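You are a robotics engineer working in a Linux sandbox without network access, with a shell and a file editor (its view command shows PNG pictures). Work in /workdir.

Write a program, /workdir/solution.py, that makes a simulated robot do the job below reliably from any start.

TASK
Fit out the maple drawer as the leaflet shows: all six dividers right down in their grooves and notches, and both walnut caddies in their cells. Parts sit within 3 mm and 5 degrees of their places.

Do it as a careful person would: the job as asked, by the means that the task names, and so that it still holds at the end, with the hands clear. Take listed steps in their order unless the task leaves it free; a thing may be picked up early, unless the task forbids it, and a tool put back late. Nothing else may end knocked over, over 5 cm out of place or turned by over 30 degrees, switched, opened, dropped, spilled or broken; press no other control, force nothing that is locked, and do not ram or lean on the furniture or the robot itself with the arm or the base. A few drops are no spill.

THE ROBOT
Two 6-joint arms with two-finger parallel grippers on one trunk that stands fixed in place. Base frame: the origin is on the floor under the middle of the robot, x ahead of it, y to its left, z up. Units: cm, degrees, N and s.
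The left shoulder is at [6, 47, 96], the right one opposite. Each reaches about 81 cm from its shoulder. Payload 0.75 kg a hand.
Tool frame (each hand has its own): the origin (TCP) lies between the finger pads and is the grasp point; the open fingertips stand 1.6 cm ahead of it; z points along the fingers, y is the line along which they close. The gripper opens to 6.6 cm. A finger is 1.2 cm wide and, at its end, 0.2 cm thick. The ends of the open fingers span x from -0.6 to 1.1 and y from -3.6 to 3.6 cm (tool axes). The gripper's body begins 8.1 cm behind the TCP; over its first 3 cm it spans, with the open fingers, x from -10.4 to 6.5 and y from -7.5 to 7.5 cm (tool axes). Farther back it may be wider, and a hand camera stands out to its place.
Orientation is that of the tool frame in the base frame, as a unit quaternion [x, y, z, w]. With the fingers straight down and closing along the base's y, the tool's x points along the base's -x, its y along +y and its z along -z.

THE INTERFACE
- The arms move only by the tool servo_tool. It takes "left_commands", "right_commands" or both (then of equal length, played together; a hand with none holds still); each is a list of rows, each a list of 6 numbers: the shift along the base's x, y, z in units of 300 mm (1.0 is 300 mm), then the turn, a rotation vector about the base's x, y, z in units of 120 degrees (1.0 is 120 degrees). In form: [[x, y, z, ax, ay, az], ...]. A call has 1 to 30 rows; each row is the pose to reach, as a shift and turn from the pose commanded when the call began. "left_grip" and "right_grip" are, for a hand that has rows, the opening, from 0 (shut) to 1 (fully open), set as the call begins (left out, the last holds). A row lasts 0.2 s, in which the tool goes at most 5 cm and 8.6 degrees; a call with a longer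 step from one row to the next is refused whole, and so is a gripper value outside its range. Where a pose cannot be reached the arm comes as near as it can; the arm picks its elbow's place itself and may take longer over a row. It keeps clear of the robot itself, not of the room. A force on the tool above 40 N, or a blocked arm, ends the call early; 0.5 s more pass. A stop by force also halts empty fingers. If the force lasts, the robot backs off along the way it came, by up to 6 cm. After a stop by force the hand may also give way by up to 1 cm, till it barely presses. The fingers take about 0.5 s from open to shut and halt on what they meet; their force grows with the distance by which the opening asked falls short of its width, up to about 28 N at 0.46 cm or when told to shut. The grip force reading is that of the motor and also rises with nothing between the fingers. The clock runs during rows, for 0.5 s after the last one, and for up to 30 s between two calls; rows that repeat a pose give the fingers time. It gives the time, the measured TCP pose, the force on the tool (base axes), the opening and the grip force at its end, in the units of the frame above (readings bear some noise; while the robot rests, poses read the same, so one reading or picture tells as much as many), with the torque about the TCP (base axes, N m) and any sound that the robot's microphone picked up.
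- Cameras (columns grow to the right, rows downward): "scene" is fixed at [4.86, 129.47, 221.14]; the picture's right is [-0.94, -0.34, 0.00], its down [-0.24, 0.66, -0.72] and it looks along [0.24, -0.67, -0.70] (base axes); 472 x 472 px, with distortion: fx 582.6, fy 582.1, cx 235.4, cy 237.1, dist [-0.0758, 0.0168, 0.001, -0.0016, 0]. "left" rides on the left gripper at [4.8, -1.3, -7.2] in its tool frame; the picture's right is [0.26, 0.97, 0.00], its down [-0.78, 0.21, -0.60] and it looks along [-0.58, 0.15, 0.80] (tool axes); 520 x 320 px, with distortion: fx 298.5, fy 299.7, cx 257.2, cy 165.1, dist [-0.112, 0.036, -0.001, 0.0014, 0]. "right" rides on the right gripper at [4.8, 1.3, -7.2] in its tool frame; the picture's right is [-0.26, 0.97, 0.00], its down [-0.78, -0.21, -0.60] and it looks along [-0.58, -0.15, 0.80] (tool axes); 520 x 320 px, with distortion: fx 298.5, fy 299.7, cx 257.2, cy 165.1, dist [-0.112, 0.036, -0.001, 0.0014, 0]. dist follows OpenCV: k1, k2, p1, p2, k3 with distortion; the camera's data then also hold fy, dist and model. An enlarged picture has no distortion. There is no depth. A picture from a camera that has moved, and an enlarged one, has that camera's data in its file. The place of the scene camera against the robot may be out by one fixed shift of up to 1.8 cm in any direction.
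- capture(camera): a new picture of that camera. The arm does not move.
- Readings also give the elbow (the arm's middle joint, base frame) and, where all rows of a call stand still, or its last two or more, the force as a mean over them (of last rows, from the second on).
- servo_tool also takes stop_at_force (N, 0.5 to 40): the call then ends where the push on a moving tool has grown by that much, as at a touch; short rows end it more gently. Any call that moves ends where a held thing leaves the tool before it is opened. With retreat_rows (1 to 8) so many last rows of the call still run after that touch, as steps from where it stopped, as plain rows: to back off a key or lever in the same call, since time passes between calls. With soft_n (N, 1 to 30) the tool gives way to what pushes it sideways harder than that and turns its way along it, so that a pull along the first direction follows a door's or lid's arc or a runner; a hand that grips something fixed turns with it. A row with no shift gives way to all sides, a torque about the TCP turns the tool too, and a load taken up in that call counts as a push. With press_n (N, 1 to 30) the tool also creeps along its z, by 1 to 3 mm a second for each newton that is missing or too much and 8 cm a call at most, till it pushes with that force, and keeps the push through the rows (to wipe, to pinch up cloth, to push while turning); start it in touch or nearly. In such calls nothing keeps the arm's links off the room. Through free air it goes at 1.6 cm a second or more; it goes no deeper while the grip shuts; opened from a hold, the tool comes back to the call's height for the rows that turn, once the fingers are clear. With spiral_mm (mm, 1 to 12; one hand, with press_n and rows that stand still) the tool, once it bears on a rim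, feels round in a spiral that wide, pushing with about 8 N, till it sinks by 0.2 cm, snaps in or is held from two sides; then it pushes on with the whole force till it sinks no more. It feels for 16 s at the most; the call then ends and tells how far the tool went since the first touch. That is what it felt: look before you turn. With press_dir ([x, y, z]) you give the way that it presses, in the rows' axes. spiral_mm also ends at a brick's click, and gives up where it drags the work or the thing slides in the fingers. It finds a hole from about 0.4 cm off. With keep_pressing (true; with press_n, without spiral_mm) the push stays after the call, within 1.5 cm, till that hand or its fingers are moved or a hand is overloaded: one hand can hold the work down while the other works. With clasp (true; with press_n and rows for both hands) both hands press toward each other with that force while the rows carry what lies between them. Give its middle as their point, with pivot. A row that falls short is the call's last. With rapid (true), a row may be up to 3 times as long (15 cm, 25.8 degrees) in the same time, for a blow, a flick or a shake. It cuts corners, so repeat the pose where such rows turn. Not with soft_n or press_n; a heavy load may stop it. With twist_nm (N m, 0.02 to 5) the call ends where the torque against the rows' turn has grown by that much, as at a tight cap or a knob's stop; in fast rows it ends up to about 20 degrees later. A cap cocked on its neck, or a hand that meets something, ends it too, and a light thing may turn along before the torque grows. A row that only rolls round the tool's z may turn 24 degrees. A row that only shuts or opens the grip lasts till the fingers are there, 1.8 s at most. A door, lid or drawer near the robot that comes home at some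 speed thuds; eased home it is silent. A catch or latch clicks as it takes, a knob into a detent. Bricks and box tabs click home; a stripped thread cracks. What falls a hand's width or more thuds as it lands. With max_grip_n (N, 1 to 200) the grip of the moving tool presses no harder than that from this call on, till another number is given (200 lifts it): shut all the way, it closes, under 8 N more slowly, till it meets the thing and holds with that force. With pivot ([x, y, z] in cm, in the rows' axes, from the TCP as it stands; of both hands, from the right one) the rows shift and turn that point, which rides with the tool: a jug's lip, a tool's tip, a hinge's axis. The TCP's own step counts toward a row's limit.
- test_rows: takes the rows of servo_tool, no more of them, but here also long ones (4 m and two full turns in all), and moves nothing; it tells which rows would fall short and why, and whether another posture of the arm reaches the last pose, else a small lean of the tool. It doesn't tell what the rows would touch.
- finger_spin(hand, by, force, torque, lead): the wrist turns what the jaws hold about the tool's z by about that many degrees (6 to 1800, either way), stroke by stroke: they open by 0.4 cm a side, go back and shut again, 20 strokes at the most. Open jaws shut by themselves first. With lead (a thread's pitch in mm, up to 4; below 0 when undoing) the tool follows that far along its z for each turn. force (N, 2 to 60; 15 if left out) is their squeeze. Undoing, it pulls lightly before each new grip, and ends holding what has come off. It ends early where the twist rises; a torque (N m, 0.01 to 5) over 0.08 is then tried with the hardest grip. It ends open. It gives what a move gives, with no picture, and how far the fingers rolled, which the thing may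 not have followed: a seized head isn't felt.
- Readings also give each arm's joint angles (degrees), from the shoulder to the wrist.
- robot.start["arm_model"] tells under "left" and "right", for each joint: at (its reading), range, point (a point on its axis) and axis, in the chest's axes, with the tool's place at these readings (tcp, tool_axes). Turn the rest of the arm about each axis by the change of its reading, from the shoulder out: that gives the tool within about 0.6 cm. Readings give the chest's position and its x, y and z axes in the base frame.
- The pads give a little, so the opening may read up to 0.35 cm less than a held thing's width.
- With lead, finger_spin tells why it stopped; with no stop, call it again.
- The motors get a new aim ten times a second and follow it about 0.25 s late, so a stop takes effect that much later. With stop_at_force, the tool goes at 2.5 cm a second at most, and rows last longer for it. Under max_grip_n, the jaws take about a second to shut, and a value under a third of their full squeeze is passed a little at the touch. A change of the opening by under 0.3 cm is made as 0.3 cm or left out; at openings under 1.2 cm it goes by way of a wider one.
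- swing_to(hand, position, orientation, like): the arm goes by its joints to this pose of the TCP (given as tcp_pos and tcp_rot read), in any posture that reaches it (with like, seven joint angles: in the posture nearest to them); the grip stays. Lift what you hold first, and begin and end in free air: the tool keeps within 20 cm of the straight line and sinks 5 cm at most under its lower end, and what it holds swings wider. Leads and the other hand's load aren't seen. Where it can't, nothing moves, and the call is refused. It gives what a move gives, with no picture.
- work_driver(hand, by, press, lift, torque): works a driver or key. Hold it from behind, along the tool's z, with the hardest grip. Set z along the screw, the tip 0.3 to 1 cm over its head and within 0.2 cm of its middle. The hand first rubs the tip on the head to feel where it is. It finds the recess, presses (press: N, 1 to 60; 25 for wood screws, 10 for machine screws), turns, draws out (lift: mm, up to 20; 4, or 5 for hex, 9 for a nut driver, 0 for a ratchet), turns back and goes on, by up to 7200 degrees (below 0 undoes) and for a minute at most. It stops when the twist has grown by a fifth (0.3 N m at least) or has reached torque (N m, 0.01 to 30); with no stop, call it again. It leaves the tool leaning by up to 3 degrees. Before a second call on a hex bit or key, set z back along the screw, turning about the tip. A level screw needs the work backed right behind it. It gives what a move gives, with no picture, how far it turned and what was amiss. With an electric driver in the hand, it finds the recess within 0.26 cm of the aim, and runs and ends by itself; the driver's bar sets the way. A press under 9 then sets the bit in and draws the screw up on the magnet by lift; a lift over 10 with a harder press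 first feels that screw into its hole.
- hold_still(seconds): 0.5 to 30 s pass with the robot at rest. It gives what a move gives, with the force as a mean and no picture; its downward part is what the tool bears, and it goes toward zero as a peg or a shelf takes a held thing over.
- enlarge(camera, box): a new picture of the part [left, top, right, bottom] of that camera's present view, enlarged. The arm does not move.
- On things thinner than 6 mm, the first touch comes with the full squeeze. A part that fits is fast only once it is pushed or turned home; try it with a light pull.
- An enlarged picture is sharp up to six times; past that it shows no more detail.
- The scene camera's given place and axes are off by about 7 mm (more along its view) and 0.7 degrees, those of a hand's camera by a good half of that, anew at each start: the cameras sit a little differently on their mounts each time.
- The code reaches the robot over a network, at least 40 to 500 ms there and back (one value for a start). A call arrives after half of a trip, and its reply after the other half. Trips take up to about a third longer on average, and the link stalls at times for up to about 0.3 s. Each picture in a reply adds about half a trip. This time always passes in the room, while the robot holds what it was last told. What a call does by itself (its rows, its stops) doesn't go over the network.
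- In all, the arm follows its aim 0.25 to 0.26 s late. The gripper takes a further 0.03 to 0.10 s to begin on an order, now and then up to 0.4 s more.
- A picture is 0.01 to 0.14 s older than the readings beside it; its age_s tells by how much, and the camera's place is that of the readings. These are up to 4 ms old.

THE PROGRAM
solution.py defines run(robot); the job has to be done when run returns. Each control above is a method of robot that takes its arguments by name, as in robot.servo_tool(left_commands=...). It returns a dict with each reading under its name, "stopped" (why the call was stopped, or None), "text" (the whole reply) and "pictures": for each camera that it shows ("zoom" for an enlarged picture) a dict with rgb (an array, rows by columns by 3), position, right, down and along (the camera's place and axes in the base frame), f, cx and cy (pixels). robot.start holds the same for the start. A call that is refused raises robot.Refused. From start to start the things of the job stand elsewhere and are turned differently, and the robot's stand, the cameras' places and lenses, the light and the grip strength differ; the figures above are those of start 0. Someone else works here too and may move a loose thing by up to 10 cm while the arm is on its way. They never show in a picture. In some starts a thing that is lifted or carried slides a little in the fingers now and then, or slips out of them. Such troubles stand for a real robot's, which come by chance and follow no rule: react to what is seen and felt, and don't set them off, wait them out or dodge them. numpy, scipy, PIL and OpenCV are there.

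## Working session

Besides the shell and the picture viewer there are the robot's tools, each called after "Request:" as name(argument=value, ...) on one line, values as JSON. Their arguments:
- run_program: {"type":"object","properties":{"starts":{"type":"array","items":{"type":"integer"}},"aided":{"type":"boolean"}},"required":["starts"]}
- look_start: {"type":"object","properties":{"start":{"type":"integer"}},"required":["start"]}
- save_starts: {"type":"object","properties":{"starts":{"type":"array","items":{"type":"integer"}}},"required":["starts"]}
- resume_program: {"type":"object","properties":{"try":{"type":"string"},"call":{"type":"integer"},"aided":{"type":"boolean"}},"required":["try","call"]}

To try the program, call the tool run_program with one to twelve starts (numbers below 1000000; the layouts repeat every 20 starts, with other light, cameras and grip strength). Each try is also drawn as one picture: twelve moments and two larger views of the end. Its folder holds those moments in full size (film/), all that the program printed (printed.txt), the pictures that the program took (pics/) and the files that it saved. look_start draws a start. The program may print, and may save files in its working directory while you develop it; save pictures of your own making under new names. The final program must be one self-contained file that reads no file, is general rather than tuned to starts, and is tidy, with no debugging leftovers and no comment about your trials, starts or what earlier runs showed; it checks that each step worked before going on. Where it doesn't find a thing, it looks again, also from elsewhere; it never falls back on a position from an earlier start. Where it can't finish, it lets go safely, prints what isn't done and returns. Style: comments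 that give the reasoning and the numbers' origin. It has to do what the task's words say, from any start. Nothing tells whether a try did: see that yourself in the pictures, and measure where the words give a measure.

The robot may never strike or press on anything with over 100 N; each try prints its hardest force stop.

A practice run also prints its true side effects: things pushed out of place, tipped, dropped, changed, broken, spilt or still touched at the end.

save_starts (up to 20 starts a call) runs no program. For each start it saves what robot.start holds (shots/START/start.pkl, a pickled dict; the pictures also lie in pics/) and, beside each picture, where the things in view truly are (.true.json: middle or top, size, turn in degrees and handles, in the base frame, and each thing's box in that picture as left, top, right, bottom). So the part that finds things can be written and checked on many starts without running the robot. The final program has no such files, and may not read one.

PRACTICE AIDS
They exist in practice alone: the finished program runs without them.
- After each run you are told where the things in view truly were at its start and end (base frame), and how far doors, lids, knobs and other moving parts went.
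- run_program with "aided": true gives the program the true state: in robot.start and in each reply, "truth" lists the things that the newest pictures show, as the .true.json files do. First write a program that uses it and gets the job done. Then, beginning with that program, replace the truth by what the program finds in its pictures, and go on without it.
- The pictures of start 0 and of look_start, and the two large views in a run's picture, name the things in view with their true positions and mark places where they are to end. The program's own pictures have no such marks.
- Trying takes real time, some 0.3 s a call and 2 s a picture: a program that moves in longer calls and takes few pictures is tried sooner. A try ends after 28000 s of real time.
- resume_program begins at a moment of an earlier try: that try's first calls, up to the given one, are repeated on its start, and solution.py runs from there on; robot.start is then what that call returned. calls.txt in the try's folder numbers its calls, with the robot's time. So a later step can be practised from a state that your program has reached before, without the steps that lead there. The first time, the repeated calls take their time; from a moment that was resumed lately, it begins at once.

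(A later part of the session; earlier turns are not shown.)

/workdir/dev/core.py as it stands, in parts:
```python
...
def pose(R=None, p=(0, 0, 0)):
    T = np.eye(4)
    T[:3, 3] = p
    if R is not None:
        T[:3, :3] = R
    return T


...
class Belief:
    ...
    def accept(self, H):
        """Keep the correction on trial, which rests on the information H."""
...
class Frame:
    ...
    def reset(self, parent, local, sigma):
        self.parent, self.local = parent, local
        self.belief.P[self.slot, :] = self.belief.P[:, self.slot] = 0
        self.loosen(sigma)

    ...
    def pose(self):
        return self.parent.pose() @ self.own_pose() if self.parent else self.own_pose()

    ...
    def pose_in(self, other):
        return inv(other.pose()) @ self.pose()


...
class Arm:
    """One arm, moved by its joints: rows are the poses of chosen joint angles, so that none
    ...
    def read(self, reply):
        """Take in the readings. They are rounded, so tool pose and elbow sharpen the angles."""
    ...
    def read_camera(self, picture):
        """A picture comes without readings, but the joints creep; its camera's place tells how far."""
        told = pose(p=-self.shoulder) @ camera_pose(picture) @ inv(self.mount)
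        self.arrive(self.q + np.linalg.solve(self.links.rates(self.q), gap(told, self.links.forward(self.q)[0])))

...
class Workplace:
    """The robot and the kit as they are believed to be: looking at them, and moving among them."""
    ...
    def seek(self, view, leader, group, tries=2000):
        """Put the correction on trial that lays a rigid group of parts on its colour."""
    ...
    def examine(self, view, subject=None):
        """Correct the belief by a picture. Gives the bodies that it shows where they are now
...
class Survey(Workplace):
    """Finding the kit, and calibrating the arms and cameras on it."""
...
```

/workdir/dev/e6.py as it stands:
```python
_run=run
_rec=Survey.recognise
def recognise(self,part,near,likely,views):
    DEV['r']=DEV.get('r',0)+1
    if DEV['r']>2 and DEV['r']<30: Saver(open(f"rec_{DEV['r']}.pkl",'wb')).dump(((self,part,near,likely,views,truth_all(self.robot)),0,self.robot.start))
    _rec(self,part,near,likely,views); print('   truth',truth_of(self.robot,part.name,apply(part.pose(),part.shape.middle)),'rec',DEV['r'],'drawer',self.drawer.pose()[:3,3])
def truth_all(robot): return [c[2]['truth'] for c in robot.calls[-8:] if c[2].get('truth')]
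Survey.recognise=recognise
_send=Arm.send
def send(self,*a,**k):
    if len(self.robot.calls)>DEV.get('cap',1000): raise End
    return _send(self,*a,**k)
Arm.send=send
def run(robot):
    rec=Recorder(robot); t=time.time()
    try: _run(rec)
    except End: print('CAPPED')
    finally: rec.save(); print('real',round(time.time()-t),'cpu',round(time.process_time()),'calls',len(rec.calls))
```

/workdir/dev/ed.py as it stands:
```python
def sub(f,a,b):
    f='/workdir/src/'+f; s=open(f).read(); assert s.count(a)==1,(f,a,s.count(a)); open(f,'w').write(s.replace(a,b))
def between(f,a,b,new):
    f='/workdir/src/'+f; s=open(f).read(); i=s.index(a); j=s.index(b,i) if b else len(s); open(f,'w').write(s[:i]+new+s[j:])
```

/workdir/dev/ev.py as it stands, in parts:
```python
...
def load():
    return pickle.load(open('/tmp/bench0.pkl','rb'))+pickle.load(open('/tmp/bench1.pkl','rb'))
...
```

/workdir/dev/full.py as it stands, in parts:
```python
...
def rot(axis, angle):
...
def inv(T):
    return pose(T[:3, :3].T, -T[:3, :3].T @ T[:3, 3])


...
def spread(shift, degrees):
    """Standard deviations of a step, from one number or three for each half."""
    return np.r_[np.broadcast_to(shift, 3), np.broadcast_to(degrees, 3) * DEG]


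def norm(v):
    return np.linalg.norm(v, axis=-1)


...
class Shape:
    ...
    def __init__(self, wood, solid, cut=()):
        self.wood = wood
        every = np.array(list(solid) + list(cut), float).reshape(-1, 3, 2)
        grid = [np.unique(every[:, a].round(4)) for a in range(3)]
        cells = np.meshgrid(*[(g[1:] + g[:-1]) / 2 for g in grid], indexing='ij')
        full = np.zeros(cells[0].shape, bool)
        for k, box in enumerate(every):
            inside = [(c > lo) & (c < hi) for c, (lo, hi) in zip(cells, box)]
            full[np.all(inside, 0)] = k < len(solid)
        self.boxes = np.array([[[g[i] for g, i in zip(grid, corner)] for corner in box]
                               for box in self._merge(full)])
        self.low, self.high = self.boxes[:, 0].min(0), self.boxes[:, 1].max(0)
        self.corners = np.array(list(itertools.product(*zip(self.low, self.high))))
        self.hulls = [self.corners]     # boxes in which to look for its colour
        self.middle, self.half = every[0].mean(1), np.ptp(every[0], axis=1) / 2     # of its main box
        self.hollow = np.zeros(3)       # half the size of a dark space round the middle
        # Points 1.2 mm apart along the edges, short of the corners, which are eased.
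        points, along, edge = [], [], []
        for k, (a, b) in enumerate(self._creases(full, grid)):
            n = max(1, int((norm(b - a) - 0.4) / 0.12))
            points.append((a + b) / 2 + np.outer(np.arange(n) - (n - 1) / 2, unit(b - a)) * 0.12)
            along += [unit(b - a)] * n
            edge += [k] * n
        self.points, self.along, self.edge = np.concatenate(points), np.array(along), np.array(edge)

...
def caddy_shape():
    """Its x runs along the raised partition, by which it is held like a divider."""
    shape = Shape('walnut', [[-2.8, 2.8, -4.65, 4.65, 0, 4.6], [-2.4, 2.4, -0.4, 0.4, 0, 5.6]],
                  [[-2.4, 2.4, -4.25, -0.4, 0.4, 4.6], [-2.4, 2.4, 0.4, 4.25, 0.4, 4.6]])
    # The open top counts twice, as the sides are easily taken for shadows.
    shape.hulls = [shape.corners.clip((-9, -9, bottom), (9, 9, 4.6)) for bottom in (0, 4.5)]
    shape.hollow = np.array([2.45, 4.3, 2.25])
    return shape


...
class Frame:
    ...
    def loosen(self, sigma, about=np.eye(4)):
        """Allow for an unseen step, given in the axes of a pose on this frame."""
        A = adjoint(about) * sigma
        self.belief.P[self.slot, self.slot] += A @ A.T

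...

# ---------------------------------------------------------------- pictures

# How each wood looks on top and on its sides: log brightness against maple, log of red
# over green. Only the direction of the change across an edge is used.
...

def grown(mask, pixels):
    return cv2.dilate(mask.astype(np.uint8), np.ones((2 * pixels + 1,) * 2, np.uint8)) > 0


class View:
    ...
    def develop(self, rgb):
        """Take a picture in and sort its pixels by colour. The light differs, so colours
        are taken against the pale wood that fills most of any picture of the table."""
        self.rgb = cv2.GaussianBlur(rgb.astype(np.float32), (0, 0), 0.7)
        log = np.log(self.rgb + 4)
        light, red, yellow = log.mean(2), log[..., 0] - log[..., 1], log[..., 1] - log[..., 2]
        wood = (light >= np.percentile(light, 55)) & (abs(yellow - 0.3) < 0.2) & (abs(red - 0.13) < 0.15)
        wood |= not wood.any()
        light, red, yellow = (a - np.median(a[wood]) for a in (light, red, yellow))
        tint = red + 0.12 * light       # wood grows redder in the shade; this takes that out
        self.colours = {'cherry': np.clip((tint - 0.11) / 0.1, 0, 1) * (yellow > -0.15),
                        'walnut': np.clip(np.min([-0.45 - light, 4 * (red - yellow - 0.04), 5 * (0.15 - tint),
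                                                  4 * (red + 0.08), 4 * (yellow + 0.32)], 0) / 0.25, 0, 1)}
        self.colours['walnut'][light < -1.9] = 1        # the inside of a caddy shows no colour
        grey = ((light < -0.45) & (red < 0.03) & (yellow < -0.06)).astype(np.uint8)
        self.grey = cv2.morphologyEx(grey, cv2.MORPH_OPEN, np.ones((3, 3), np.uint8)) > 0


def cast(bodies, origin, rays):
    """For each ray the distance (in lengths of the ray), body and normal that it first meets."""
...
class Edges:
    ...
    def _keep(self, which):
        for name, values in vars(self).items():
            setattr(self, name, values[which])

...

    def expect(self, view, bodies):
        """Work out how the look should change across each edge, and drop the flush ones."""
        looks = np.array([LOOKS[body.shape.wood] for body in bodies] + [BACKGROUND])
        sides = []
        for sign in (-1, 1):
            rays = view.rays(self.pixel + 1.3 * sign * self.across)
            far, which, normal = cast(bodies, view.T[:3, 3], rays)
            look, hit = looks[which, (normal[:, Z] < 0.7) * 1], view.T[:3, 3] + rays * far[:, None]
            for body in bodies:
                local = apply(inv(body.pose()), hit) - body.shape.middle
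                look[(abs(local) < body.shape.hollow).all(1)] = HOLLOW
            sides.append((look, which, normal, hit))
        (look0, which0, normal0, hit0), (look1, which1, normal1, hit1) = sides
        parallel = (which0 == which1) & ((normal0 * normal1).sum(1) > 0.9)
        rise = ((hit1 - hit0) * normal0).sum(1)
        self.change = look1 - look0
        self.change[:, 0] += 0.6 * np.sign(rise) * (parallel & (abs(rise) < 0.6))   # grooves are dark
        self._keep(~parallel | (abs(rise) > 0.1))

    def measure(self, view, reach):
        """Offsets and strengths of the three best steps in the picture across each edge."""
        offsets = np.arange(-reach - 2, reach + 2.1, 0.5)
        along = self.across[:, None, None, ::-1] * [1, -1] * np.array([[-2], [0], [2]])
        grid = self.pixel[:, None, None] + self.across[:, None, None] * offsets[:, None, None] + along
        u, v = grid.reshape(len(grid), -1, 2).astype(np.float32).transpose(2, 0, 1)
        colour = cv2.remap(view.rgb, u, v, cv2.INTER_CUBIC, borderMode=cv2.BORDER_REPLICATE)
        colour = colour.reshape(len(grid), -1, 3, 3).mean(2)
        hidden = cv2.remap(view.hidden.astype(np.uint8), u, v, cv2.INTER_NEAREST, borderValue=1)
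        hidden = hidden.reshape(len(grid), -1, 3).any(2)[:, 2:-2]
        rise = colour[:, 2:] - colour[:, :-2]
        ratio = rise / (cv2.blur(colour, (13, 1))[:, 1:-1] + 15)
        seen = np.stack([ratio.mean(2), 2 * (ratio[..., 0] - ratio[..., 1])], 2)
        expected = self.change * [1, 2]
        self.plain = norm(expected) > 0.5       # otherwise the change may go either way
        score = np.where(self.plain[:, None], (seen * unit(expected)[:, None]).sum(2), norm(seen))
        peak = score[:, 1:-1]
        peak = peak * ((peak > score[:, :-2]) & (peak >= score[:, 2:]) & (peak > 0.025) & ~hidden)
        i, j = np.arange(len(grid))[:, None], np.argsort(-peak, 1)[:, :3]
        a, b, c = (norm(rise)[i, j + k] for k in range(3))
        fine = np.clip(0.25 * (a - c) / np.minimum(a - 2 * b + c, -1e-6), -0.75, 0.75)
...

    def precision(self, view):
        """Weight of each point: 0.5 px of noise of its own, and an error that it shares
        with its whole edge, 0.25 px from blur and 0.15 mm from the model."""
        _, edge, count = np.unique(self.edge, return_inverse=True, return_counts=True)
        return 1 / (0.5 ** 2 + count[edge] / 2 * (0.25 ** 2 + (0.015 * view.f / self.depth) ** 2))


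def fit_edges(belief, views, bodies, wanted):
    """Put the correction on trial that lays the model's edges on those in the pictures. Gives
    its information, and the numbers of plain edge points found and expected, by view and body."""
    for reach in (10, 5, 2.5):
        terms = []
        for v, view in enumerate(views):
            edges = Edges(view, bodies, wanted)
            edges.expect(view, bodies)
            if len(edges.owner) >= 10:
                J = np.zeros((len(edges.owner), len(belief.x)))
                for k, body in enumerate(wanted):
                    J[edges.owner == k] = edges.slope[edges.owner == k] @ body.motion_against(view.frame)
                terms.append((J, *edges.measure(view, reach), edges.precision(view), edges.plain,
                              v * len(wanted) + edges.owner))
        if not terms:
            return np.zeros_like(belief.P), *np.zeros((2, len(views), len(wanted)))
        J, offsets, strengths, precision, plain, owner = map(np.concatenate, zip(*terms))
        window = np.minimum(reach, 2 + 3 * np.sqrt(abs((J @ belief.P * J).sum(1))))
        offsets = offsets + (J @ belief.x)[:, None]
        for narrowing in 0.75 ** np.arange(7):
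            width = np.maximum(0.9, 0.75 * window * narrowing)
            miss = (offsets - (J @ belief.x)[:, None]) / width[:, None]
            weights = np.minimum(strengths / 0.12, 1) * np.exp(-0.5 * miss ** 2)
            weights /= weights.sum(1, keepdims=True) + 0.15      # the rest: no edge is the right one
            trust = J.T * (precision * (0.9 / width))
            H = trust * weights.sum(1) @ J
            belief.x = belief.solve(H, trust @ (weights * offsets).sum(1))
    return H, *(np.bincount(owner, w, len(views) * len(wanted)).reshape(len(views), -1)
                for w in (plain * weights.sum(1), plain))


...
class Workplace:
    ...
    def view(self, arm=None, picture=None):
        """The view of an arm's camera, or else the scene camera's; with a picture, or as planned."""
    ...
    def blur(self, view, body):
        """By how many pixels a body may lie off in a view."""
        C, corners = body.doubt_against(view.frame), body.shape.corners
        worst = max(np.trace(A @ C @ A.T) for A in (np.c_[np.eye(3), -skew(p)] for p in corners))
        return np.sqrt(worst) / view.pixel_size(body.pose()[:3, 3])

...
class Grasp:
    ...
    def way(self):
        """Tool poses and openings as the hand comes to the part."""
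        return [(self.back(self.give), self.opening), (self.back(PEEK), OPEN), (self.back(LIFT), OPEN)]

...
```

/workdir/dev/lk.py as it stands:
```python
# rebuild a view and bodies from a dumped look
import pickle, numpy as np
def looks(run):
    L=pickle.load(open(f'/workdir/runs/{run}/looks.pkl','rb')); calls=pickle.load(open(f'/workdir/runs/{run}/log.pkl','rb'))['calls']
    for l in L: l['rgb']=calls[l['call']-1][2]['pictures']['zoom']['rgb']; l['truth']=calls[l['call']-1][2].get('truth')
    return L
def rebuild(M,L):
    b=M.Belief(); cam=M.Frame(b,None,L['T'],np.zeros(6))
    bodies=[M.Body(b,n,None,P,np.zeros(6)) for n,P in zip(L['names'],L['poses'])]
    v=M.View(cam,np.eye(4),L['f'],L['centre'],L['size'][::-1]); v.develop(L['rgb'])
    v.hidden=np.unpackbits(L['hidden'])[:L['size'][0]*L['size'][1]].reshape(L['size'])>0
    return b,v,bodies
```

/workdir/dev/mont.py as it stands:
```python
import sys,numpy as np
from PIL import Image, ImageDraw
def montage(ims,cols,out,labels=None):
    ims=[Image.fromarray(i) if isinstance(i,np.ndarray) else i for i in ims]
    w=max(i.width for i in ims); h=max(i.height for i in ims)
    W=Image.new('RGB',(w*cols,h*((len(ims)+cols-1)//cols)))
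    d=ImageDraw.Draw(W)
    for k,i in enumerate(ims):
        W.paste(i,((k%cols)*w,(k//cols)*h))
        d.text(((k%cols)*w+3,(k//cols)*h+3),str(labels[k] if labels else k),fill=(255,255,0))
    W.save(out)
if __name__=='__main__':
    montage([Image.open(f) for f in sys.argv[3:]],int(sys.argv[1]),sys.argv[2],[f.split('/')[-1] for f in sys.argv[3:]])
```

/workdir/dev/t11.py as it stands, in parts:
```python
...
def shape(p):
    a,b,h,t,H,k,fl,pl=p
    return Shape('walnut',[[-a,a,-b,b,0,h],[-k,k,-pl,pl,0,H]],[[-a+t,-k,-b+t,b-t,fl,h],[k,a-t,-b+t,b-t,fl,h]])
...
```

```bash
cd /workdir/dev; cat > t39.py <<'EOF'
import full18 as M
from full18 import *
from lk import *
ims=[]
for run,ns in (('018_start25',[216,304,73]),('018_start10',[278,46]),('018_start23',[282,82]),('018_start6',[190,189,191]),('018_start57',[163]),('018_start35',[158])):
    LL=looks(run)
    for n in ns:
        L=LL[n-1]; rgb=cv2.GaussianBlur(L['rgb'].astype(np.float32),(0,0),.7); log=np.log(rgb+4)
        light,red,yellow=log.mean(2),log[...,0]-log[...,1],log[...,1]-log[...,2]
        wood=(light>=np.percentile(light,55))&(abs(yellow-.3)<.2)&(abs(red-.13)<.15); wood|=~wood.any()
        light,red,yellow=(a-np.median(a[wood]) for a in (light,red,yellow))
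        op=lambda g:cv2.morphologyEx(g.astype(np.uint8),cv2.MORPH_OPEN,np.ones((3,3),np.uint8))>0
        g0=op((light<-.45)&(red<.03)&(yellow<-.06)); g1=op((light<-.45)&(red<.03)&(yellow<-.06)|(light<0)&(red<-.05)&(yellow<-.18))
        im=L['rgb'].copy(); im[g0]=im[g0]//2+np.array([0,0,100],np.uint8); m=g1&~g0; im[m]=im[m]//2+np.array([0,100,0],np.uint8)
        print(run,n,wood.mean().round(2),[np.percentile(a[m],[10,50,90]).round(2) if m.any() else 0 for a in (light,red,yellow)])
        f=f'/tmp/g{len(ims):02d}.jpg'; cv2.imwrite(f,im[...,::-1]); ims.append(f)
EOF
python3 t39.py; python3 mont.py 4 /tmp/m1.jpg /tmp/g0?.jpg /tmp/g1[01].jpg
```

```text
018_start25 216 0.38 [array([-0.44, -0.37, -0.29]), array([-0.21, -0.2 , -0.19]), array([-0.31, -0.3 , -0.29])]
018_start25 304 0.38 [array([-0.45, -0.4 , -0.36]), array([-0.22, -0.2 , -0.19]), array([-0.32, -0.31, -0.3 ])]
018_start25 73 0.4 [array([-0.41, -0.35, -0.24]), array([-0.21, -0.2 , -0.19]), array([-0.31, -0.3 , -0.29])]
018_start10 278 0.32 [array([-0.45, -0.43, -0.23]), array([-0.21, -0.19, -0.13]), array([-0.33, -0.31, -0.22])]
018_start10 46 0.38 [array([-0.42, -0.35, -0.32]), array([-0.19, -0.18, -0.17]), array([-0.29, -0.28, -0.27])]
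018_start23 282 0.35 [array([-0.45, -0.39, -0.21]), array([-0.21, -0.17, -0.14]), array([-0.33, -0.27, -0.26])]
018_start23 82 0.29 [array([-0.31, -0.11, -0.08]), array([-0.19, -0.18, -0.17]), array([-0.29, -0.28, -0.28])]
018_start6 190 0.18 [array([-0.33, -0.21, -0.15]), array([-0.2 , -0.19, -0.17]), array([-0.3 , -0.29, -0.28])]
018_start6 189 0.43 [array([-0.43, -0.16, -0.09]), array([-0.55, -0.44, -0.17]), array([-0.36, -0.35, -0.27])]
018_start6 191 0.33 [array([-0.11, -0.07, -0.04]), array([-0.07, -0.06, -0.05]), array([-0.21, -0.2 , -0.19])]
018_start57 163 0.39 [array([-0.43, -0.37, -0.33]), array([-0.23, -0.22, -0.21]), array([-0.35, -0.34, -0.32])]
018_start35 158 0.23 [array([-0.43, -0.35, -0.29]), array([-0.25, -0.24, -0.23]), array([-0.36, -0.35, -0.34])]
```

View /tmp/m1.jpg

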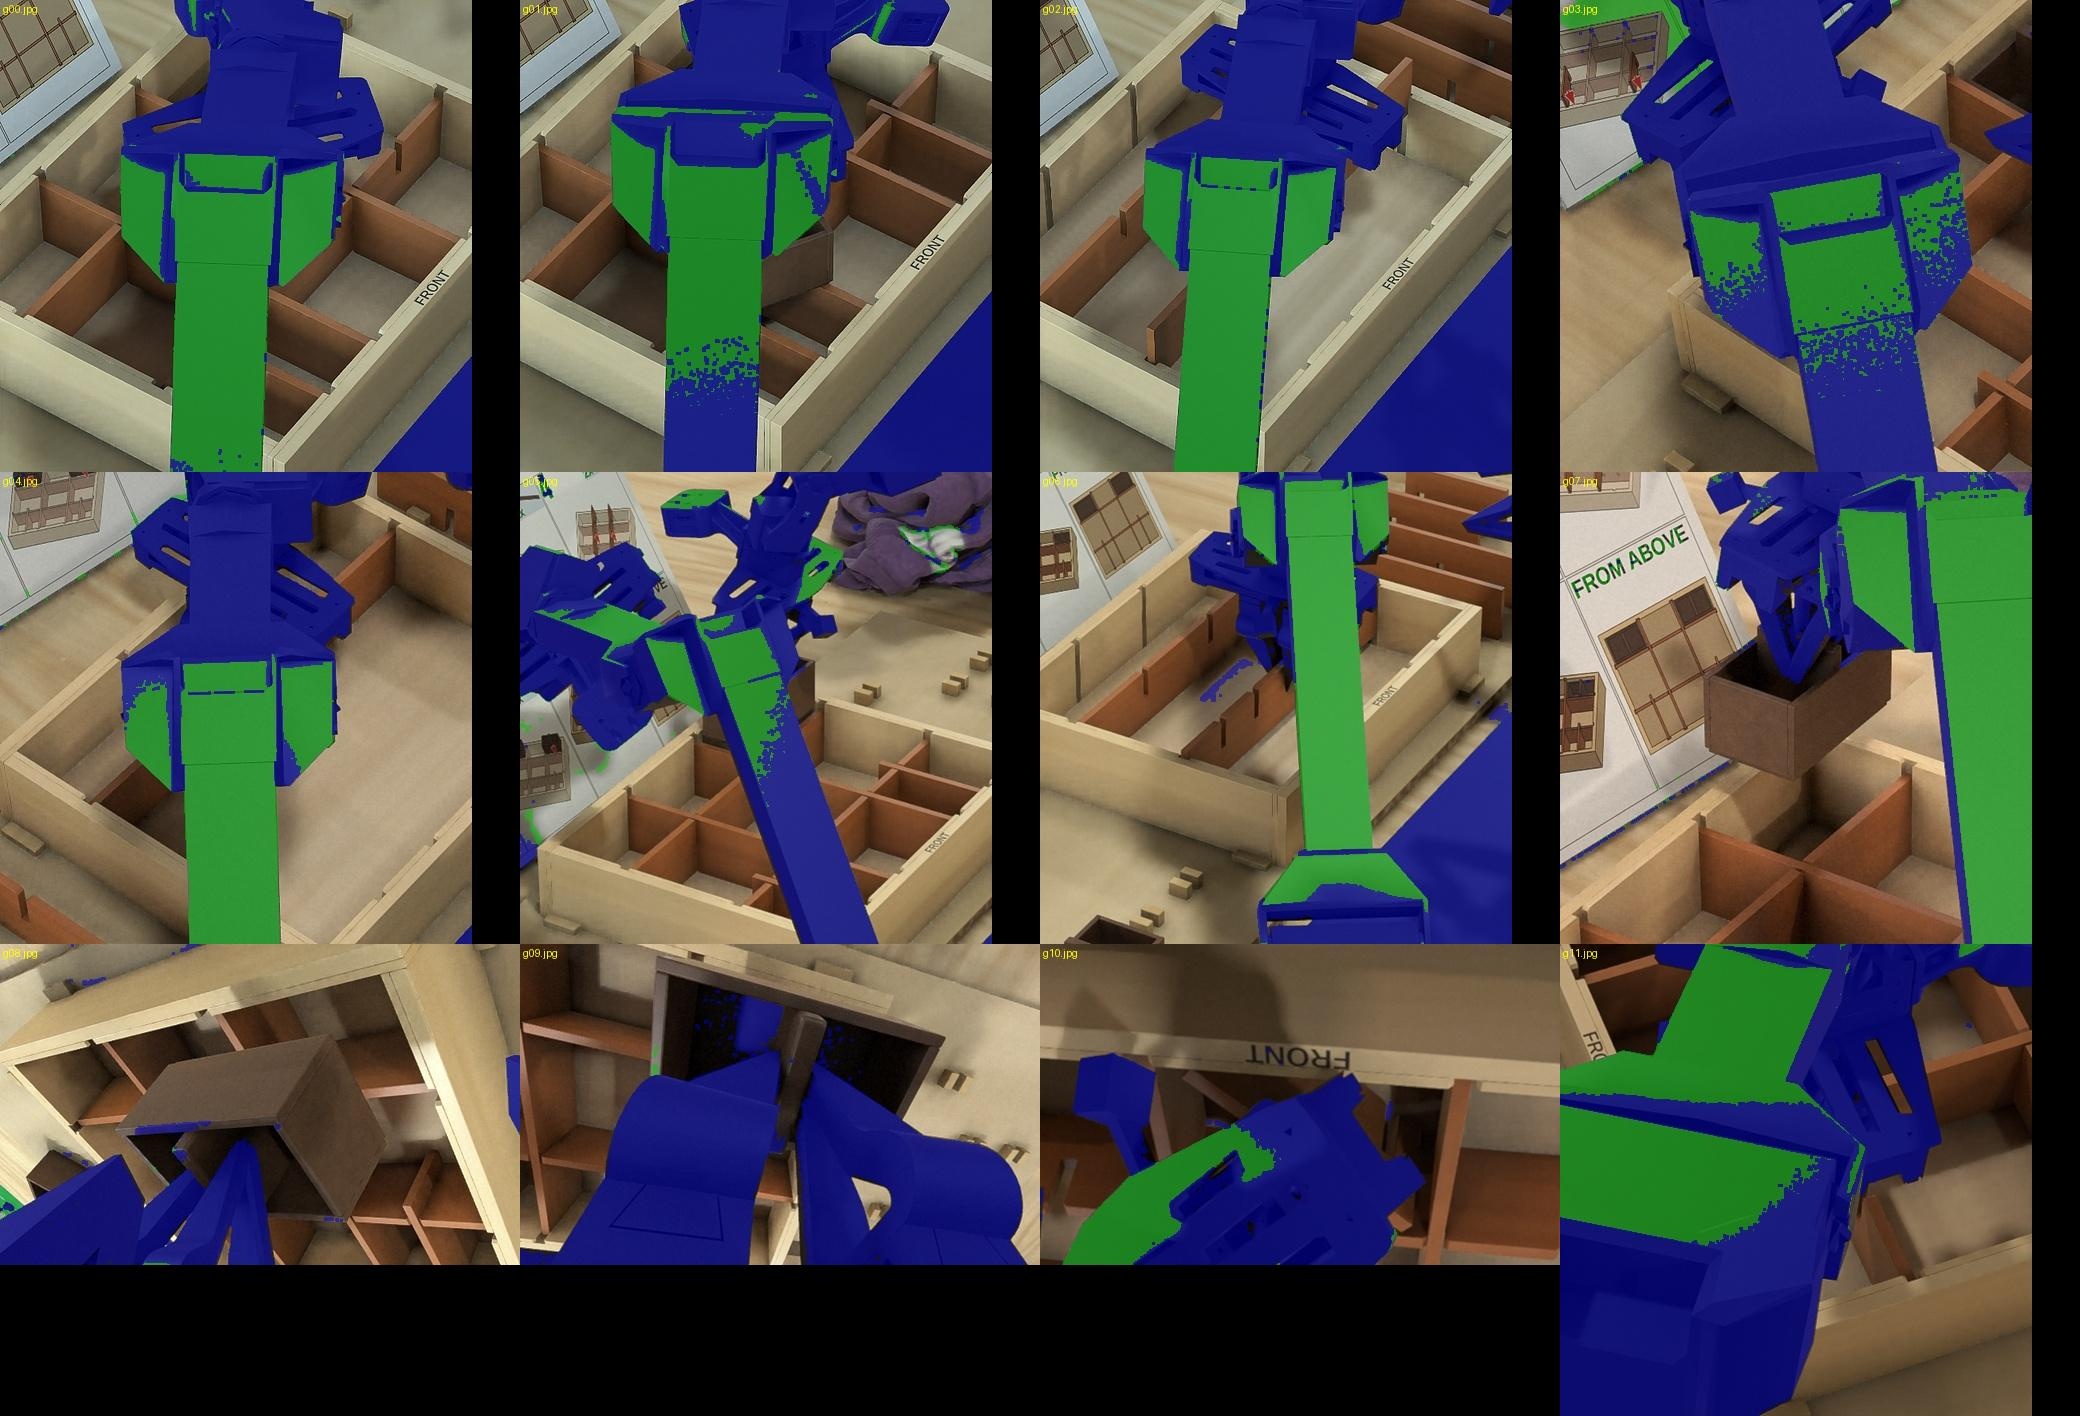

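```bash
cd /workdir; cp -r src /tmp/src_018; cd dev; python3 - <<'EOF'
from ed import *
between('p3_vision.py',"# How each wood looks","def grown",'')
sub('p3_vision.py',"# ---------------------------------------------------------------- pictures\n\ndef grown","# ---------------------------------------------------------------- pictures\n\ndef grown")
sub('p3_vision.py',"""        grey = ((light < -0.45) & (red < 0.03) & (yellow < -0.06)).astype(np.uint8)
        self.grey = cv2.morphologyEx(grey, cv2.MORPH_OPEN, np.ones((3, 3), np.uint8)) > 0
""","""        grey = (light < -0.45) & (red < 0.03) & (yellow < -0.06) | (light < 0) & (red < -0.1) & (yellow < -0.2)
        self.grey = cv2.morphologyEx(grey.astype(np.uint8), cv2.MORPH_OPEN, np.ones((3, 3), np.uint8)) > 0
""")
between('p3_vision.py',"    def expect(self","    def precision",'''    def expect(self, view, bodies):
        """Drop the edges between flush faces, and note where the cherry begins (+1) or ends (-1)."""
        cherry = np.array([body.shape.wood == 'cherry' for body in bodies] + [False]) * 1
        sides = []
        for sign in (-1, 1):
            rays = view.rays(self.pixel + 1.3 * sign * self.across)
            far, which, normal = cast(bodies, view.T[:3, 3], rays)
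            sides.append((which, normal, rays * far[:, None]))
        (which0, normal0, hit0), (which1, normal1, hit1) = sides
        self.redder = cherry[which1] - cherry[which0]
        self._keep((which0 != which1) | ((normal0 * normal1).sum(1) < 0.9) | (abs(((hit1 - hit0) * normal0).sum(1)) > 0.1))

    def measure(self, view, reach):
        """Offsets and strengths (0 to 1) of the three best steps in the picture across each edge.
        Shadows decide which side is brighter, so a step may go either way. Only the tint is
        sure: it rises by about 0.2 into the cherry. In the dark, an edge counts for less."""
        offsets = np.arange(-reach - 2, reach + 2.1, 0.5)
        along = self.across[:, None, None, ::-1] * [1, -1] * np.array([[-2], [0], [2]])
        grid = self.pixel[:, None, None] + self.across[:, None, None] * offsets[:, None, None] + along
        u, v = grid.reshape(len(grid), -1, 2).astype(np.float32).transpose(2, 0, 1)
        colour = cv2.remap(view.rgb, u, v, cv2.INTER_CUBIC, borderMode=cv2.BORDER_REPLICATE)
        colour = colour.reshape(len(grid), -1, 3, 3).mean(2)
        hidden = cv2.remap(view.hidden.astype(np.uint8), u, v, cv2.INTER_NEAREST, borderValue=1)
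        hidden = hidden.reshape(len(grid), -1, 3).any(2)[:, 2:-2]
        self.count = np.minimum(colour.mean((1, 2)) / 60, 1)
        rise = colour[:, 2:] - colour[:, :-2]
        ratio = rise / (cv2.blur(colour, (13, 1))[:, 1:-1] + 20)
        light, red = ratio.mean(2), ratio[..., 0] - ratio[..., 1]
        tint = 4.5 * cv2.blur(red + SHADE * light, (9, 1))[:, 1:-1]       # its change over 4.5 px
        suits = np.where(self.redder[:, None], np.clip(self.redder[:, None] * tint / 0.12, 0.1, 1), 1)
        score = (light ** 2 + (2 * red) ** 2) / 0.14 ** 2       # 1 for an edge of average contrast
        peak = score[:, 1:-1]
        peak = peak * suits * ((peak > score[:, :-2]) & (peak >= score[:, 2:]) & ~hidden)
        i, j = np.arange(len(grid))[:, None], np.argsort(-peak, 1)[:, :3]
        a, b, c = (norm(rise)[i, j + k] for k in range(3))
        fine = np.clip(0.25 * (a - c) / np.minimum(a - 2 * b + c, -1e-6), -0.75, 0.75)
        return offsets[j + 2] + fine, np.minimum(peak, suits)[i, j]

''')
sub('p3_vision.py',"def grown(mask","SHADE = 0.12    # wood grows redder in the shade: log red/green by this much of log brightness\n\n\ndef grown(mask")
sub('p3_vision.py',"tint = red + 0.12 * light       # wood grows redder in the shade; this takes that out","tint = red + SHADE * light")
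sub('p3_vision.py',"numbers of plain edge points","numbers of edge points")
sub('p3_vision.py',"edges.precision(view), edges.plain,","edges.precision(view), edges.count,")
sub('p3_vision.py',"precision, plain, owner =","precision, count, owner =")
sub('p3_vision.py',"np.minimum(strengths / 0.12, 1) * np.exp","strengths * np.exp")
sub('p3_vision.py',"(plain * weights.sum(1), plain)","(count * weights.sum(1), count)")
sub('p1_model.py',"        self.hollow = np.zeros(3)       # half the size of a dark space round the middle\n","")
sub('p1_model.py',"    shape.hollow = np.array([2.45, 4.3, 2.25])\n","")
EOF
cat > t40.py <<'EOF'
# new score on logged looks: shares of the subject
import sys, collections
import full as M
from full import *
from lk import *
run=sys.argv[1]; a,b=int(sys.argv[2]),int(sys.argv[3])
for L in looks(run)[a-1:b]:
    bel,v,bodies=rebuild(M,L); v.hidden|=grown(v.grey,3)&(L['cam']=='scene')
    v.frame.loosen(spread(.05,.1))
    for k in bodies[2:]: k.loosen(spread(.1,.7))
    H,(f,),(e,)=fit_edges(bel,[v],bodies,bodies[1:])
    print(L['n'],L['cam'],' '.join(f"{'*' if s else ''}{k.name[:3]}{'' if ok else '!'}:{x/y:.2f}/{y:.0f}" for k,x,y,s,ok in zip(bodies[1:],f,e,L['subject'][1:],L['seen'][1:]) if y>=3))
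EOF
./build.sh rec.py e6.py; python3 t40.py 018_start57 142 168; python3 t40.py 018_start6 187 200;  python3 t40.py 018_start6 1 18
```

```text
142 hand dra:0.76/135 two:0.82/45 fou:0.82/87 cro:0.79/101 cro:0.82/103 *sho:0.73/142 sho:0.78/47
143 scene dra:0.70/242 two:0.81/70 fou!:0.76/8 cro:0.80/27 cro:0.85/56 *sho!:0.56/20 sho!:0.87/4
144 own dra:0.69/181 two:0.82/105 fou:0.82/70 cro:0.82/47 cro:0.87/52 *sho:0.80/54 cad:0.82/72
145 hand dra:0.71/183 fou:0.80/60 cro:0.75/88 cro!:0.65/29 *sho:0.72/47
146 scene dra!:0.73/211 two:0.77/42 cro:0.72/27 cro:0.83/63 *sho!:0.76/5
147 own dra:0.74/137 two:0.74/29 fou:0.76/57 cro!:0.66/30 cro:0.86/76 *sho:0.73/45 cad:0.77/24
148 hand dra:0.68/186 fou:0.81/63 cro:0.76/88 cro:0.66/26 *sho!:0.81/39
149 scene dra!:0.73/210 two:0.78/42 cro:0.74/25 cro:0.83/63 *sho!:0.57/6
150 own dra:0.74/132 two:0.73/27 fou:0.79/50 cro!:0.61/24 cro:0.86/75 *sho:0.72/43 cad:0.84/23
151 hand dra:0.69/183 two!:0.86/4 fou:0.80/65 cro:0.76/91 cro:0.62/27 *sho!:0.78/42
152 scene dra!:0.73/210 two:0.82/41 cro:0.75/25 cro:0.83/62 *sho!:0.77/6
153 own dra:0.73/132 two:0.75/26 fou:0.77/49 cro!:0.63/24 cro:0.87/74 *sho!:0.75/41 cad:0.80/25
154 hand dra!:0.72/48 fou!:0.80/74 cro:0.82/153 cro!:0.71/5 *sho:0.80/88
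155 scene dra:0.72/211 two!:0.75/23 fou:0.83/77 cro:0.84/106 cro:0.78/12 *sho!:0.75/21
156 own dra:0.74/130 two:0.73/26 fou:0.80/51 cro!:0.62/24 cro:0.86/76 *sho!:0.73/44 cad:0.76/24
157 hand dra!:0.69/44 fou:0.80/78 cro:0.82/152 *sho:0.78/89
158 scene dra:0.72/209 two!:0.74/25 fou:0.85/76 cro:0.84/107 cro:0.71/12 *sho!:0.86/18
159 own dra:0.76/137 two:0.79/33 fou:0.76/63 cro!:0.67/24 cro:0.86/79 *sho!:0.78/44 cad:0.77/24
160 hand dra!:0.70/43 fou:0.80/80 cro:0.82/153 cro!:0.71/3 *sho:0.79/89
161 scene dra:0.73/208 two!:0.71/23 fou:0.84/76 cro:0.84/108 cro:0.76/12 *sho!:0.84/20
162 own dra:0.72/127 two:0.78/34 fou:0.75/64 cro!:0.62/23 cro:0.86/77 *sho!:0.76/44 cad:0.84/25
163 hand dra:0.79/147 fou:0.59/113 cro:0.84/70 cro!:0.40/36 *sho!:0.72/31
164 scene dra!:0.70/179 two:0.83/68 fou:0.83/66 cro:0.81/88 cro:0.82/61
165 own dra:0.74/130 two:0.74/40 fou:0.72/65 cro!:0.62/26 cro:0.85/79 *sho!:0.31/34 cad:0.82/25
166 hand dra:0.80/33 fou:0.71/105 cro:0.78/182 cro!:0.10/5 *sho!:0.13/38
167 scene dra:0.73/204 two!:0.79/11 fou:0.82/39 cro:0.73/48
168 own dra:0.72/131 two:0.77/39 fou:0.74/63 cro!:0.60/25 cro:0.86/81 *sho!:0.35/30 cad:0.82/25
187 hand *cad:0.82/209
188 hand *cad:0.82/208
189 hand dra:0.72/360 two:0.73/49 fou:0.84/57 cro:0.78/27 cro:0.84/43 sho:0.80/43 *cad!:0.64/169 cad:0.80/17
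190 scene dra:0.73/181 two:0.81/92 cro:0.80/15 cro:0.74/97 *cad:0.69/122
191 own dra:0.63/139 two!:0.76/54 fou:0.77/28 cro:0.85/69 cro!:0.33/5 *cad!:0.79/190
192 hand dra:0.72/363 two:0.76/44 fou:0.82/55 cro:0.82/28 cro:0.84/38 sho:0.82/40 *cad!:0.55/157 cad:0.78/18
193 scene dra:0.73/178 two:0.81/90 cro!:0.83/10 cro:0.74/97 *cad:0.69/122
194 own dra:0.62/140 two!:0.78/54 fou:0.75/28 cro:0.85/71 cro!:0.36/4 *cad!:0.77/192
195 hand dra:0.72/301 two!:0.69/38 fou:0.76/60 cro:0.79/28 cro:0.79/51 sho:0.84/48 *cad!:0.62/140
196 scene dra:0.74/178 two:0.73/92 cro:0.80/16 cro:0.74/97 *cad:0.67/118
197 own dra:0.73/106 two!:0.77/55 fou:0.76/28 cro:0.84/67 *cad!:0.77/189
198 hand dra:0.73/269 two!:0.74/34 fou:0.74/64 cro:0.80/39 cro:0.79/63 sho:0.84/52 *cad!:0.60/135
199 scene dra:0.76/150 two:0.80/115 fou!:0.83/22 cro:0.85/58 cro:0.74/102 *cad:0.65/124
200 own dra:0.76/62 two:0.69/60 fou!:0.76/41 cro:0.81/47 *cad!:0.48/162
1 scene dra:0.64/358 two:0.80/114 fou:0.78/138 cro!:0.84/43 cro:0.75/27
2 hand dra:0.74/342 two:0.80/97 fou:0.79/97 cro:0.79/35 cro:0.69/24
3 hand dra:0.74/365 two:0.81/96 fou:0.79/97 cro:0.84/51 cro:0.85/50 sho:0.77/38 sho:0.75/42
4 hand dra:0.71/404 cro:0.84/62 cro:0.87/20
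5 hand dra:0.70/452 cro!:0.88/49 cro:0.83/42 sho!:0.84/25 sho:0.85/27
6 hand dra:0.71/390 two:0.75/19 fou:0.79/52 cro:0.86/60 cro!:0.87/4
7 hand dra:0.65/391 cro!:0.87/39 cro:0.86/39 sho!:0.84/18 sho:0.84/18
8 hand dra:0.74/346 cro:0.84/96
9 hand dra:0.78/389 two:0.81/47 fou:0.83/95 cro:0.85/73 cro:0.84/82 sho:0.85/55
10 hand dra:0.77/323 two:0.76/63 fou:0.81/104 cro:0.86/77 cro:0.79/78 sho:0.80/50
11 hand dra:0.76/447 two:0.85/52 fou:0.86/85 cro:0.84/32
12 hand dra:0.77/447 two:0.83/82 fou:0.79/105
13 hand dra:0.73/390 cro:0.77/11
14 hand dra:0.76/324 two:0.76/28 fou!:0.80/47 cro:0.84/41 cro:0.84/35
15 hand dra:0.76/360 two:0.80/17 fou:0.77/36 cro!:0.57/6
16 hand dra!:0.63/29 two:0.73/113 fou:0.68/108
17 hand dra!:0.70/13 two:0.73/76 fou:0.84/61
18 scene dra!:0.59/111 two:0.79/165 fou:0.83/182
```

```bash
cd /workdir/dev; ls ../runs | tr '\n' ' '; cat > t41.py <<'EOF'
# vision-only replay of the calibration phase
import sys, pickle, io, contextlib
import core as M
from core import *
np.set_printoptions(precision=2,suppress=True,linewidth=200)
class R:
    Refused=RuntimeError
    def __init__(s,run): L=pickle.load(open(f'/workdir/runs/{run}/log.pkl','rb')); s.start=L['start']; s.log=L['calls'][:110]; s.n=0
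Arm.stay=lambda s:None
def nextview(w):
    r=w.robot
    while True:
        n,k,rep=r.log[r.n]; r.n+=1
        if n=='enlarge':
            arm={a.name:a for a in w.arms}.get(k['camera']); p=rep['pictures']['zoom']
            if arm: arm.read_camera(p)
            return w.view(arm,p),arm
        for a in w.arms: a.read(rep)
fits=[]
_fit=Workplace.fit
def fit(s,view,wanted):
    r=_fit(s,view,wanted); fits.append((r[0],view.found,s.drawer.pose_in(view.frame))); return r
Workplace.fit=fit
for run in sys.argv[1:]:
    w=Survey(R(run)); v,_=nextview(w); w.seek(v,w.board,w.dividers,12000); w.belief.accept(0*w.belief.P); w.board.reset(None,w.board.local,spread((1.5,1.5,.3),(.1,.1,1.5)))
    out=[]; views={a:[] for a in w.arms}
    for i in range(15):
        v,arm=nextview(w); fits.clear(); b=w.blur(v,w.drawer); seen=w.examine(v); s=''
        best=max(fits,key=lambda f:f[0])
        for m,f,P in fits:
            wrong=norm(P[:3,3]-best[2][:3,3])>.5
            s+=f"{'x' if wrong else ''}{m:.0f}({f[w.drawer][0]:.2f})"
        out.append(('V' if b>8 else '')+s+('' if seen else '!!'))
        if arm and seen:
            views[arm].append(v)
    T=w.drawer.pose(); print(run,' '.join(out),T[:3,3],flush=True)
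EOF
(python3 t41.py 018_start{6,9,10,16,19,21} > /tmp/a.txt & python3 t41.py 018_start{23,25,34,35,47,57} > /tmp/b.txt; wait); cat /tmp/a.txt /tmp/b.txt
```

```text
002_start1 003_start0 004_start3 005_start3 006_start12 006_start3 006_start6 007_start3 007_start7 008_start14 008_start3 008_start7 009_start4 010_start15 010_start4 010_start5 011_start1 011_start4 012_start1 012_start4 013_start20 013_start26 013_start27 013_start31 013_start32 013_start37 014_start20 014_start31 015_start41 015_start44 016_start41 016_start44 017_start13 017_start18 017_start2 017_start8 018_start10 018_start16 018_start19 018_start21 018_start23 018_start25 018_start34 018_start35 018_start47 018_start57 018_start6 018_start9 018_start6 V212(0.65)213(0.65) Vx110(0.51)213(0.74) V272(0.74)275(0.74) 164(0.71) 203(0.71) 175(0.70) 149(0.65) 161(0.74) V301(0.78)302(0.78) V264(0.76)264(0.77) V237(0.75)239(0.75) 246(0.78) 132(0.73) 178(0.76) 149(0.76) [36.22 13.62 75.12]
018_start9 V319(0.74)321(0.74) V237(0.80)236(0.80) V277(0.77)277(0.77) 221(0.81) 221(0.75) 175(0.80) 232(0.75) 189(0.77) Vx165(0.52)278(0.74) V289(0.78)289(0.78) 221(0.77) 229(0.78) 194(0.79) 274(0.79) 213(0.78) [41.97 -1.54 75.18]
018_start10 V219(0.66)212(0.66) Vx-76(0.35)237(0.71) 217(0.68) V175(0.73)148(0.66) 204(0.78) 176(0.71) 201(0.77) 189(0.74) V194(0.68)195(0.68) V218(0.77)219(0.77) 215(0.76) 164(0.72) 135(0.70) 230(0.73) 125(0.73) [36.78  3.43 75.12]
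018_start16 V295(0.77)295(0.77) V204(0.71)202(0.71) V237(0.69)237(0.69) 172(0.74) 169(0.66) 128(0.66) 170(0.72) 136(0.70) V201(0.69)203(0.69) 184(0.66) V116(0.71)114(0.71) 179(0.71) 175(0.69) 164(0.75) 116(0.67) [41.49  3.45 75.1 ]
018_start19 V256(0.67)254(0.67) V145(0.53)233(0.68) V248(0.70)247(0.71) V135(0.70)136(0.71) 176(0.69) 139(0.68) 204(0.69) 196(0.72) V264(0.75)264(0.75) V279(0.75)281(0.75) 177(0.76) 160(0.73) 170(0.77) 201(0.78) 222(0.75) [36.7   8.05 75.17]
018_start21 V196(0.70)196(0.70) V201(0.71)202(0.71) V214(0.65)216(0.66) 183(0.71) 190(0.63) 152(0.64) 171(0.63) 117(0.68) V246(0.73)244(0.73) V296(0.78)298(0.78) 194(0.76) 228(0.74) 174(0.75) 243(0.79) 187(0.74) [41.56 -1.55 75.18]
018_start23 V179(0.64)180(0.64) V18(0.46)208(0.73) V176(0.62)176(0.62) 184(0.76) 206(0.68) 138(0.71) 169(0.71) 165(0.74) Vx11(0.40)225(0.73) 263(0.74) V154(0.75)120(0.67) 182(0.71) 214(0.78) 235(0.73) 206(0.72) [41.96 -1.32 75.18]
018_start25 V235(0.69)234(0.69) Vx31(0.53)205(0.69) 223(0.71) V135(0.75)x-7(0.37) 190(0.77) 206(0.75) 142(0.65) 147(0.68) 159(0.74) Vx38(0.43)228(0.73) V242(0.77)243(0.77) V136(0.71)136(0.71) 249(0.76) 204(0.74) 194(0.77) [37.18 -1.74 75.17]
018_start34 V355(0.77)356(0.77) V209(0.69)210(0.70) V262(0.70)261(0.70) 138(0.73) 206(0.71) 174(0.76) 235(0.73) 166(0.67) Vx-82(0.32)222(0.75) V288(0.76)287(0.76) 211(0.79) 235(0.76) 174(0.78) 210(0.74) 219(0.71) [37.21  8.22 75.22]
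018_start35 V235(0.71)235(0.71) Vx-47(0.34)268(0.78) V268(0.75)268(0.75) V240(0.70)238(0.70) 209(0.74) 184(0.75) 184(0.73) 178(0.75) Vx-25(0.29)233(0.74) V251(0.73)252(0.73) 250(0.79) 270(0.80) 179(0.75) 234(0.76) 168(0.77) [36.62 -1.39 75.2 ]
018_start47 V350(0.74)351(0.74) Vx30(0.40)172(0.66) V182(0.61)181(0.61) 162(0.69) 172(0.67) 139(0.67) 197(0.64) 101(0.59) V239(0.71)238(0.71) V239(0.69)239(0.70) V184(0.74)184(0.74) 212(0.71) 185(0.75) 167(0.73) 199(0.69) [41.15  8.54 75.19]
018_start57 V207(0.59)206(0.59) Vx23(0.38)203(0.68) V250(0.71)248(0.71) V124(0.68)124(0.68) 220(0.74) 156(0.67) 168(0.66) 126(0.71) V237(0.74)235(0.74) V105(0.57)257(0.72) V167(0.72)167(0.71) 216(0.75) 211(0.76) 208(0.74) 130(0.71) [41.71 12.91 75.17]
```

```bash
cd /workdir/dev; cat > t42.py <<'EOF'
# merit of flips of a held divider, in the watcher's views
import sys
import full as M
from full import *
from lk import *
for run in sys.argv[1:]:
    LL=looks(run); last=None; out=[]
    for i,L in enumerate(LL):
        if not any(L['held']): 
            if L['cam']=='hand': last=None
            continue
        k=L['held'].index(True)
        if L['cam']!='hand' or L['names'][k]=='caddy' or last==k: continue
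        last=k; res=0
        for L2 in LL[i:i+2]:
            bel,v,bodies=rebuild(M,L2); v.hidden|=grown(v.grey,3)&(L2['cam']=='scene'); b=bodies[k]; P=b.local; b.loosen(spread(.03,.2)); m=pose(p=b.shape.middle); r=[]
            for F in [np.eye(3)]+[rot(a,np.pi) for a in (X,Y,Z)]:
                b.local=P@m@pose(F)@inv(m); bel.x[:]=0; H,f,e=fit_edges(bel,[v],bodies,[b]); r.append((f-.5*e).sum())
            res=res+np.array(r)
        out.append(f"{L['n']}{b.name[:3]} {res[0]:.0f}:"+','.join(f'{x-res[0]:.0f}' for x in res[1:]))
    print(run,' | '.join(out),flush=True)
EOF
(python3 t42.py 018_start{6,9,10,16,19,21} > /tmp/a.txt & python3 t42.py 018_start{23,25,34,35,47,57} > /tmp/b.txt; wait); cat /tmp/a.txt /tmp/b.txt
```

```text
018_start6 21two 156:-45,-47,-0 | 50fou 125:-60,-60,-1 | 75cro 111:-62,-68,-59 | 101cro 92:-36,-40,-43 | 126sho 47:-26,-20,-31 | 140sho 76:-34,-45,-39 | 166sho 66:-50,-43,-40
018_start9 21two 121:-38,-38,1 | 50fou 139:-76,-77,0 | 79cro 117:-50,-52,-42 | 105cro 106:-48,-44,-43 | 131sho 52:-22,-29,-31 | 144sho 90:-45,-52,-47 | 167sho 56:-8,-39,-24
018_start10 21two 109:-27,-26,2 | 53fou 97:-45,-48,0 | 88cro 90:-39,-28,-36 | 117cro 118:-55,-55,-62 | 146sho 71:-45,-26,-39 | 164sho 42:-22,-23,-22 | 190sho 88:-29,-50,-40
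018_start16 22two 115:-30,-33,0 | 48fou 100:-32,-34,2 | 80cro 92:-33,-36,-35 | 100cro 82:-42,-32,-40 | 126cro 73:-47,-40,-32 | 152sho 65:-22,-30,-27 | 188sho 89:-31,-48,-38 | 217sho 52:-28,-32,-28
018_start19 21two 93:-20,-21,-0 | 50fou 118:-52,-53,2 | 76cro 82:-30,-33,-32 | 101cro 114:-61,-53,-53 | 127cro 98:-55,-54,-55 | 158sho 58:-24,-37,-26 | 183sho 65:-26,-36,-31 | 209sho 42:-21,-34,-30
018_start21 22two 81:-29,-30,-1 | 48fou 110:-63,-61,1 | 74cro 115:-59,-65,-54 | 117cro 118:-55,-50,-51 | 143sho 61:-20,-22,-30
018_start23 22two 86:-26,-27,0 | 63fou 102:-51,-55,1 | 92cro 80:-37,-51,-43 | 118cro 83:-38,-44,-39 | 147sho 56:-34,-41,-37 | 164sho 52:-35,-29,-32 | 205sho 29:-17,-30,-28
018_start25 22two 77:-23,-24,-0 | 57fou 103:-48,-49,2 | 86cro 102:-58,-55,-50 | 122cro 100:-45,-46,-63 | 162sho 55:-30,-28,-36 | 208sho 47:-3,-20,-27 | 256sho 94:-41,-47,-42
018_start34 21two 130:-26,-27,1 | 47fou 98:-55,-55,1 | 73cro 69:-21,-26,-25 | 88cro 126:-46,-56,-49 | 120cro 113:-43,-48,-40 | 145sho 56:-29,-16,-23 | 165sho 71:-25,-37,-33 | 194sho 72:-43,-50,-40
018_start35 21two 117:-31,-36,1 | 50fou 108:-48,-48,-4 | 76cro 84:-38,-43,-40 | 102cro 77:-33,-34,-32 | 131sho 61:-40,-26,-27 | 154sho 58:-34,-36,-29
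018_start47 21two 105:-35,-34,3 | 65fou 135:-61,-65,3 | 91cro 72:-33,-31,-28 | 117cro 14:3,34,-1 | 426cro 53:1,51,5
018_start57 21two 130:-34,-34,1 | 59fou 113:-55,-53,-1 | 88cro 110:-60,-38,-44 | 117cro 59:-35,-32,-31 | 142sho 33:-21,-12,-11 | 201sho 17:-7,13,-10 | 551sho 91:-37,-38,-40
```

```bash
cd /workdir; for r in runs/018_start*; do echo $r $(tail -1 $r/calls.txt | cut -c1-80) $(tail -1 $r/printed.txt); done; for r in runs/018_start*; do grep -h '^Trying\|^The \(left\|right\)' $r/printed.txt | cut -c1-60 | sort | uniq -c | sed "s|^|${r#runs/018_} |"; done
```

```text
runs/018_start10 571 854.7 s servo_tool real 1968 cpu 115 calls 571
runs/018_start16 660 1233.7 s servo_tool real 2609 cpu 181 calls 660
runs/018_start19 628 1314.9 s servo_tool real 2632 cpu 149 calls 628
runs/018_start21 569 1062.4 s servo_tool real 2082 cpu 189 calls 569
runs/018_start23 648 1031.0 s servo_tool real 2361 cpu 139 calls 648
runs/018_start25 808 1402.1 s servo_tool real 2958 cpu 226 calls 808
runs/018_start34 632 1103.5 s servo_tool real 2343 cpu 115 calls 632
runs/018_start35 488 951.0 s servo_tool real 1990 cpu 98 calls 488
runs/018_start47 1002 1790.1 s enlarge real 4564 cpu 217 calls 1002
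runs/018_start57 1002 1571.0 s enlarge real 3710 cpu 321 calls 1002
runs/018_start6 694 979.6 s servo_tool real 2387 cpu 167 calls 694
runs/018_start9 507 837.3 s servo_tool real 1820 cpu 98 calls 507
start16       1 Trying again: the caddy is not where it was.
start16       2 Trying again: the short divider is not where it was.
start19       1 The left arm: stopped in row 6 (left hand): the held thing l
start19       1 Trying again: the caddy has left the fingers.
start19       1 Trying again: the cross divider is not where it was.
start19       1 Trying again: the short divider is not where it was.
start21       1 The right arm: stopped in row 10 (right hand): the held thin
start21       1 Trying again: the cross divider has left the fingers.
start21      19 Trying again: the short divider is not where it was.
start25       1 The right arm: stopped in row 7 (right hand): the held thing
start25       1 The right arm: stopped in row 9 (right hand): the held thing
start25       1 Trying again: the cross divider has left the fingers.
start25       1 Trying again: the short divider has left the fingers.
start34       1 Trying again: the caddy is not where it was.
start47       1 Trying again: the cross divider does not go in.
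start47       2 Trying again: the cross divider is not where it was.
start57       5 The left arm: stopped in row 10 (left hand): the force on th
start57       1 The left arm: stopped in row 7 (left hand): the force on the
start57       2 The left arm: stopped in row 8 (left hand): the force on the
start57       2 The left arm: stopped in row 9 (left hand): the force on the
start57       2 Trying again: a short divider is nowhere to be seen.
start57       1 Trying again: the short divider does not go in.
start57       1 Trying again: the short divider is not seen in the fingers.
start57      12 Trying again: the short divider is not where it was.
start6       2 The left arm: stopped in row 11 (left hand): the force on th
start6       2 The left arm: stopped in row 12 (left hand): the force on th
```

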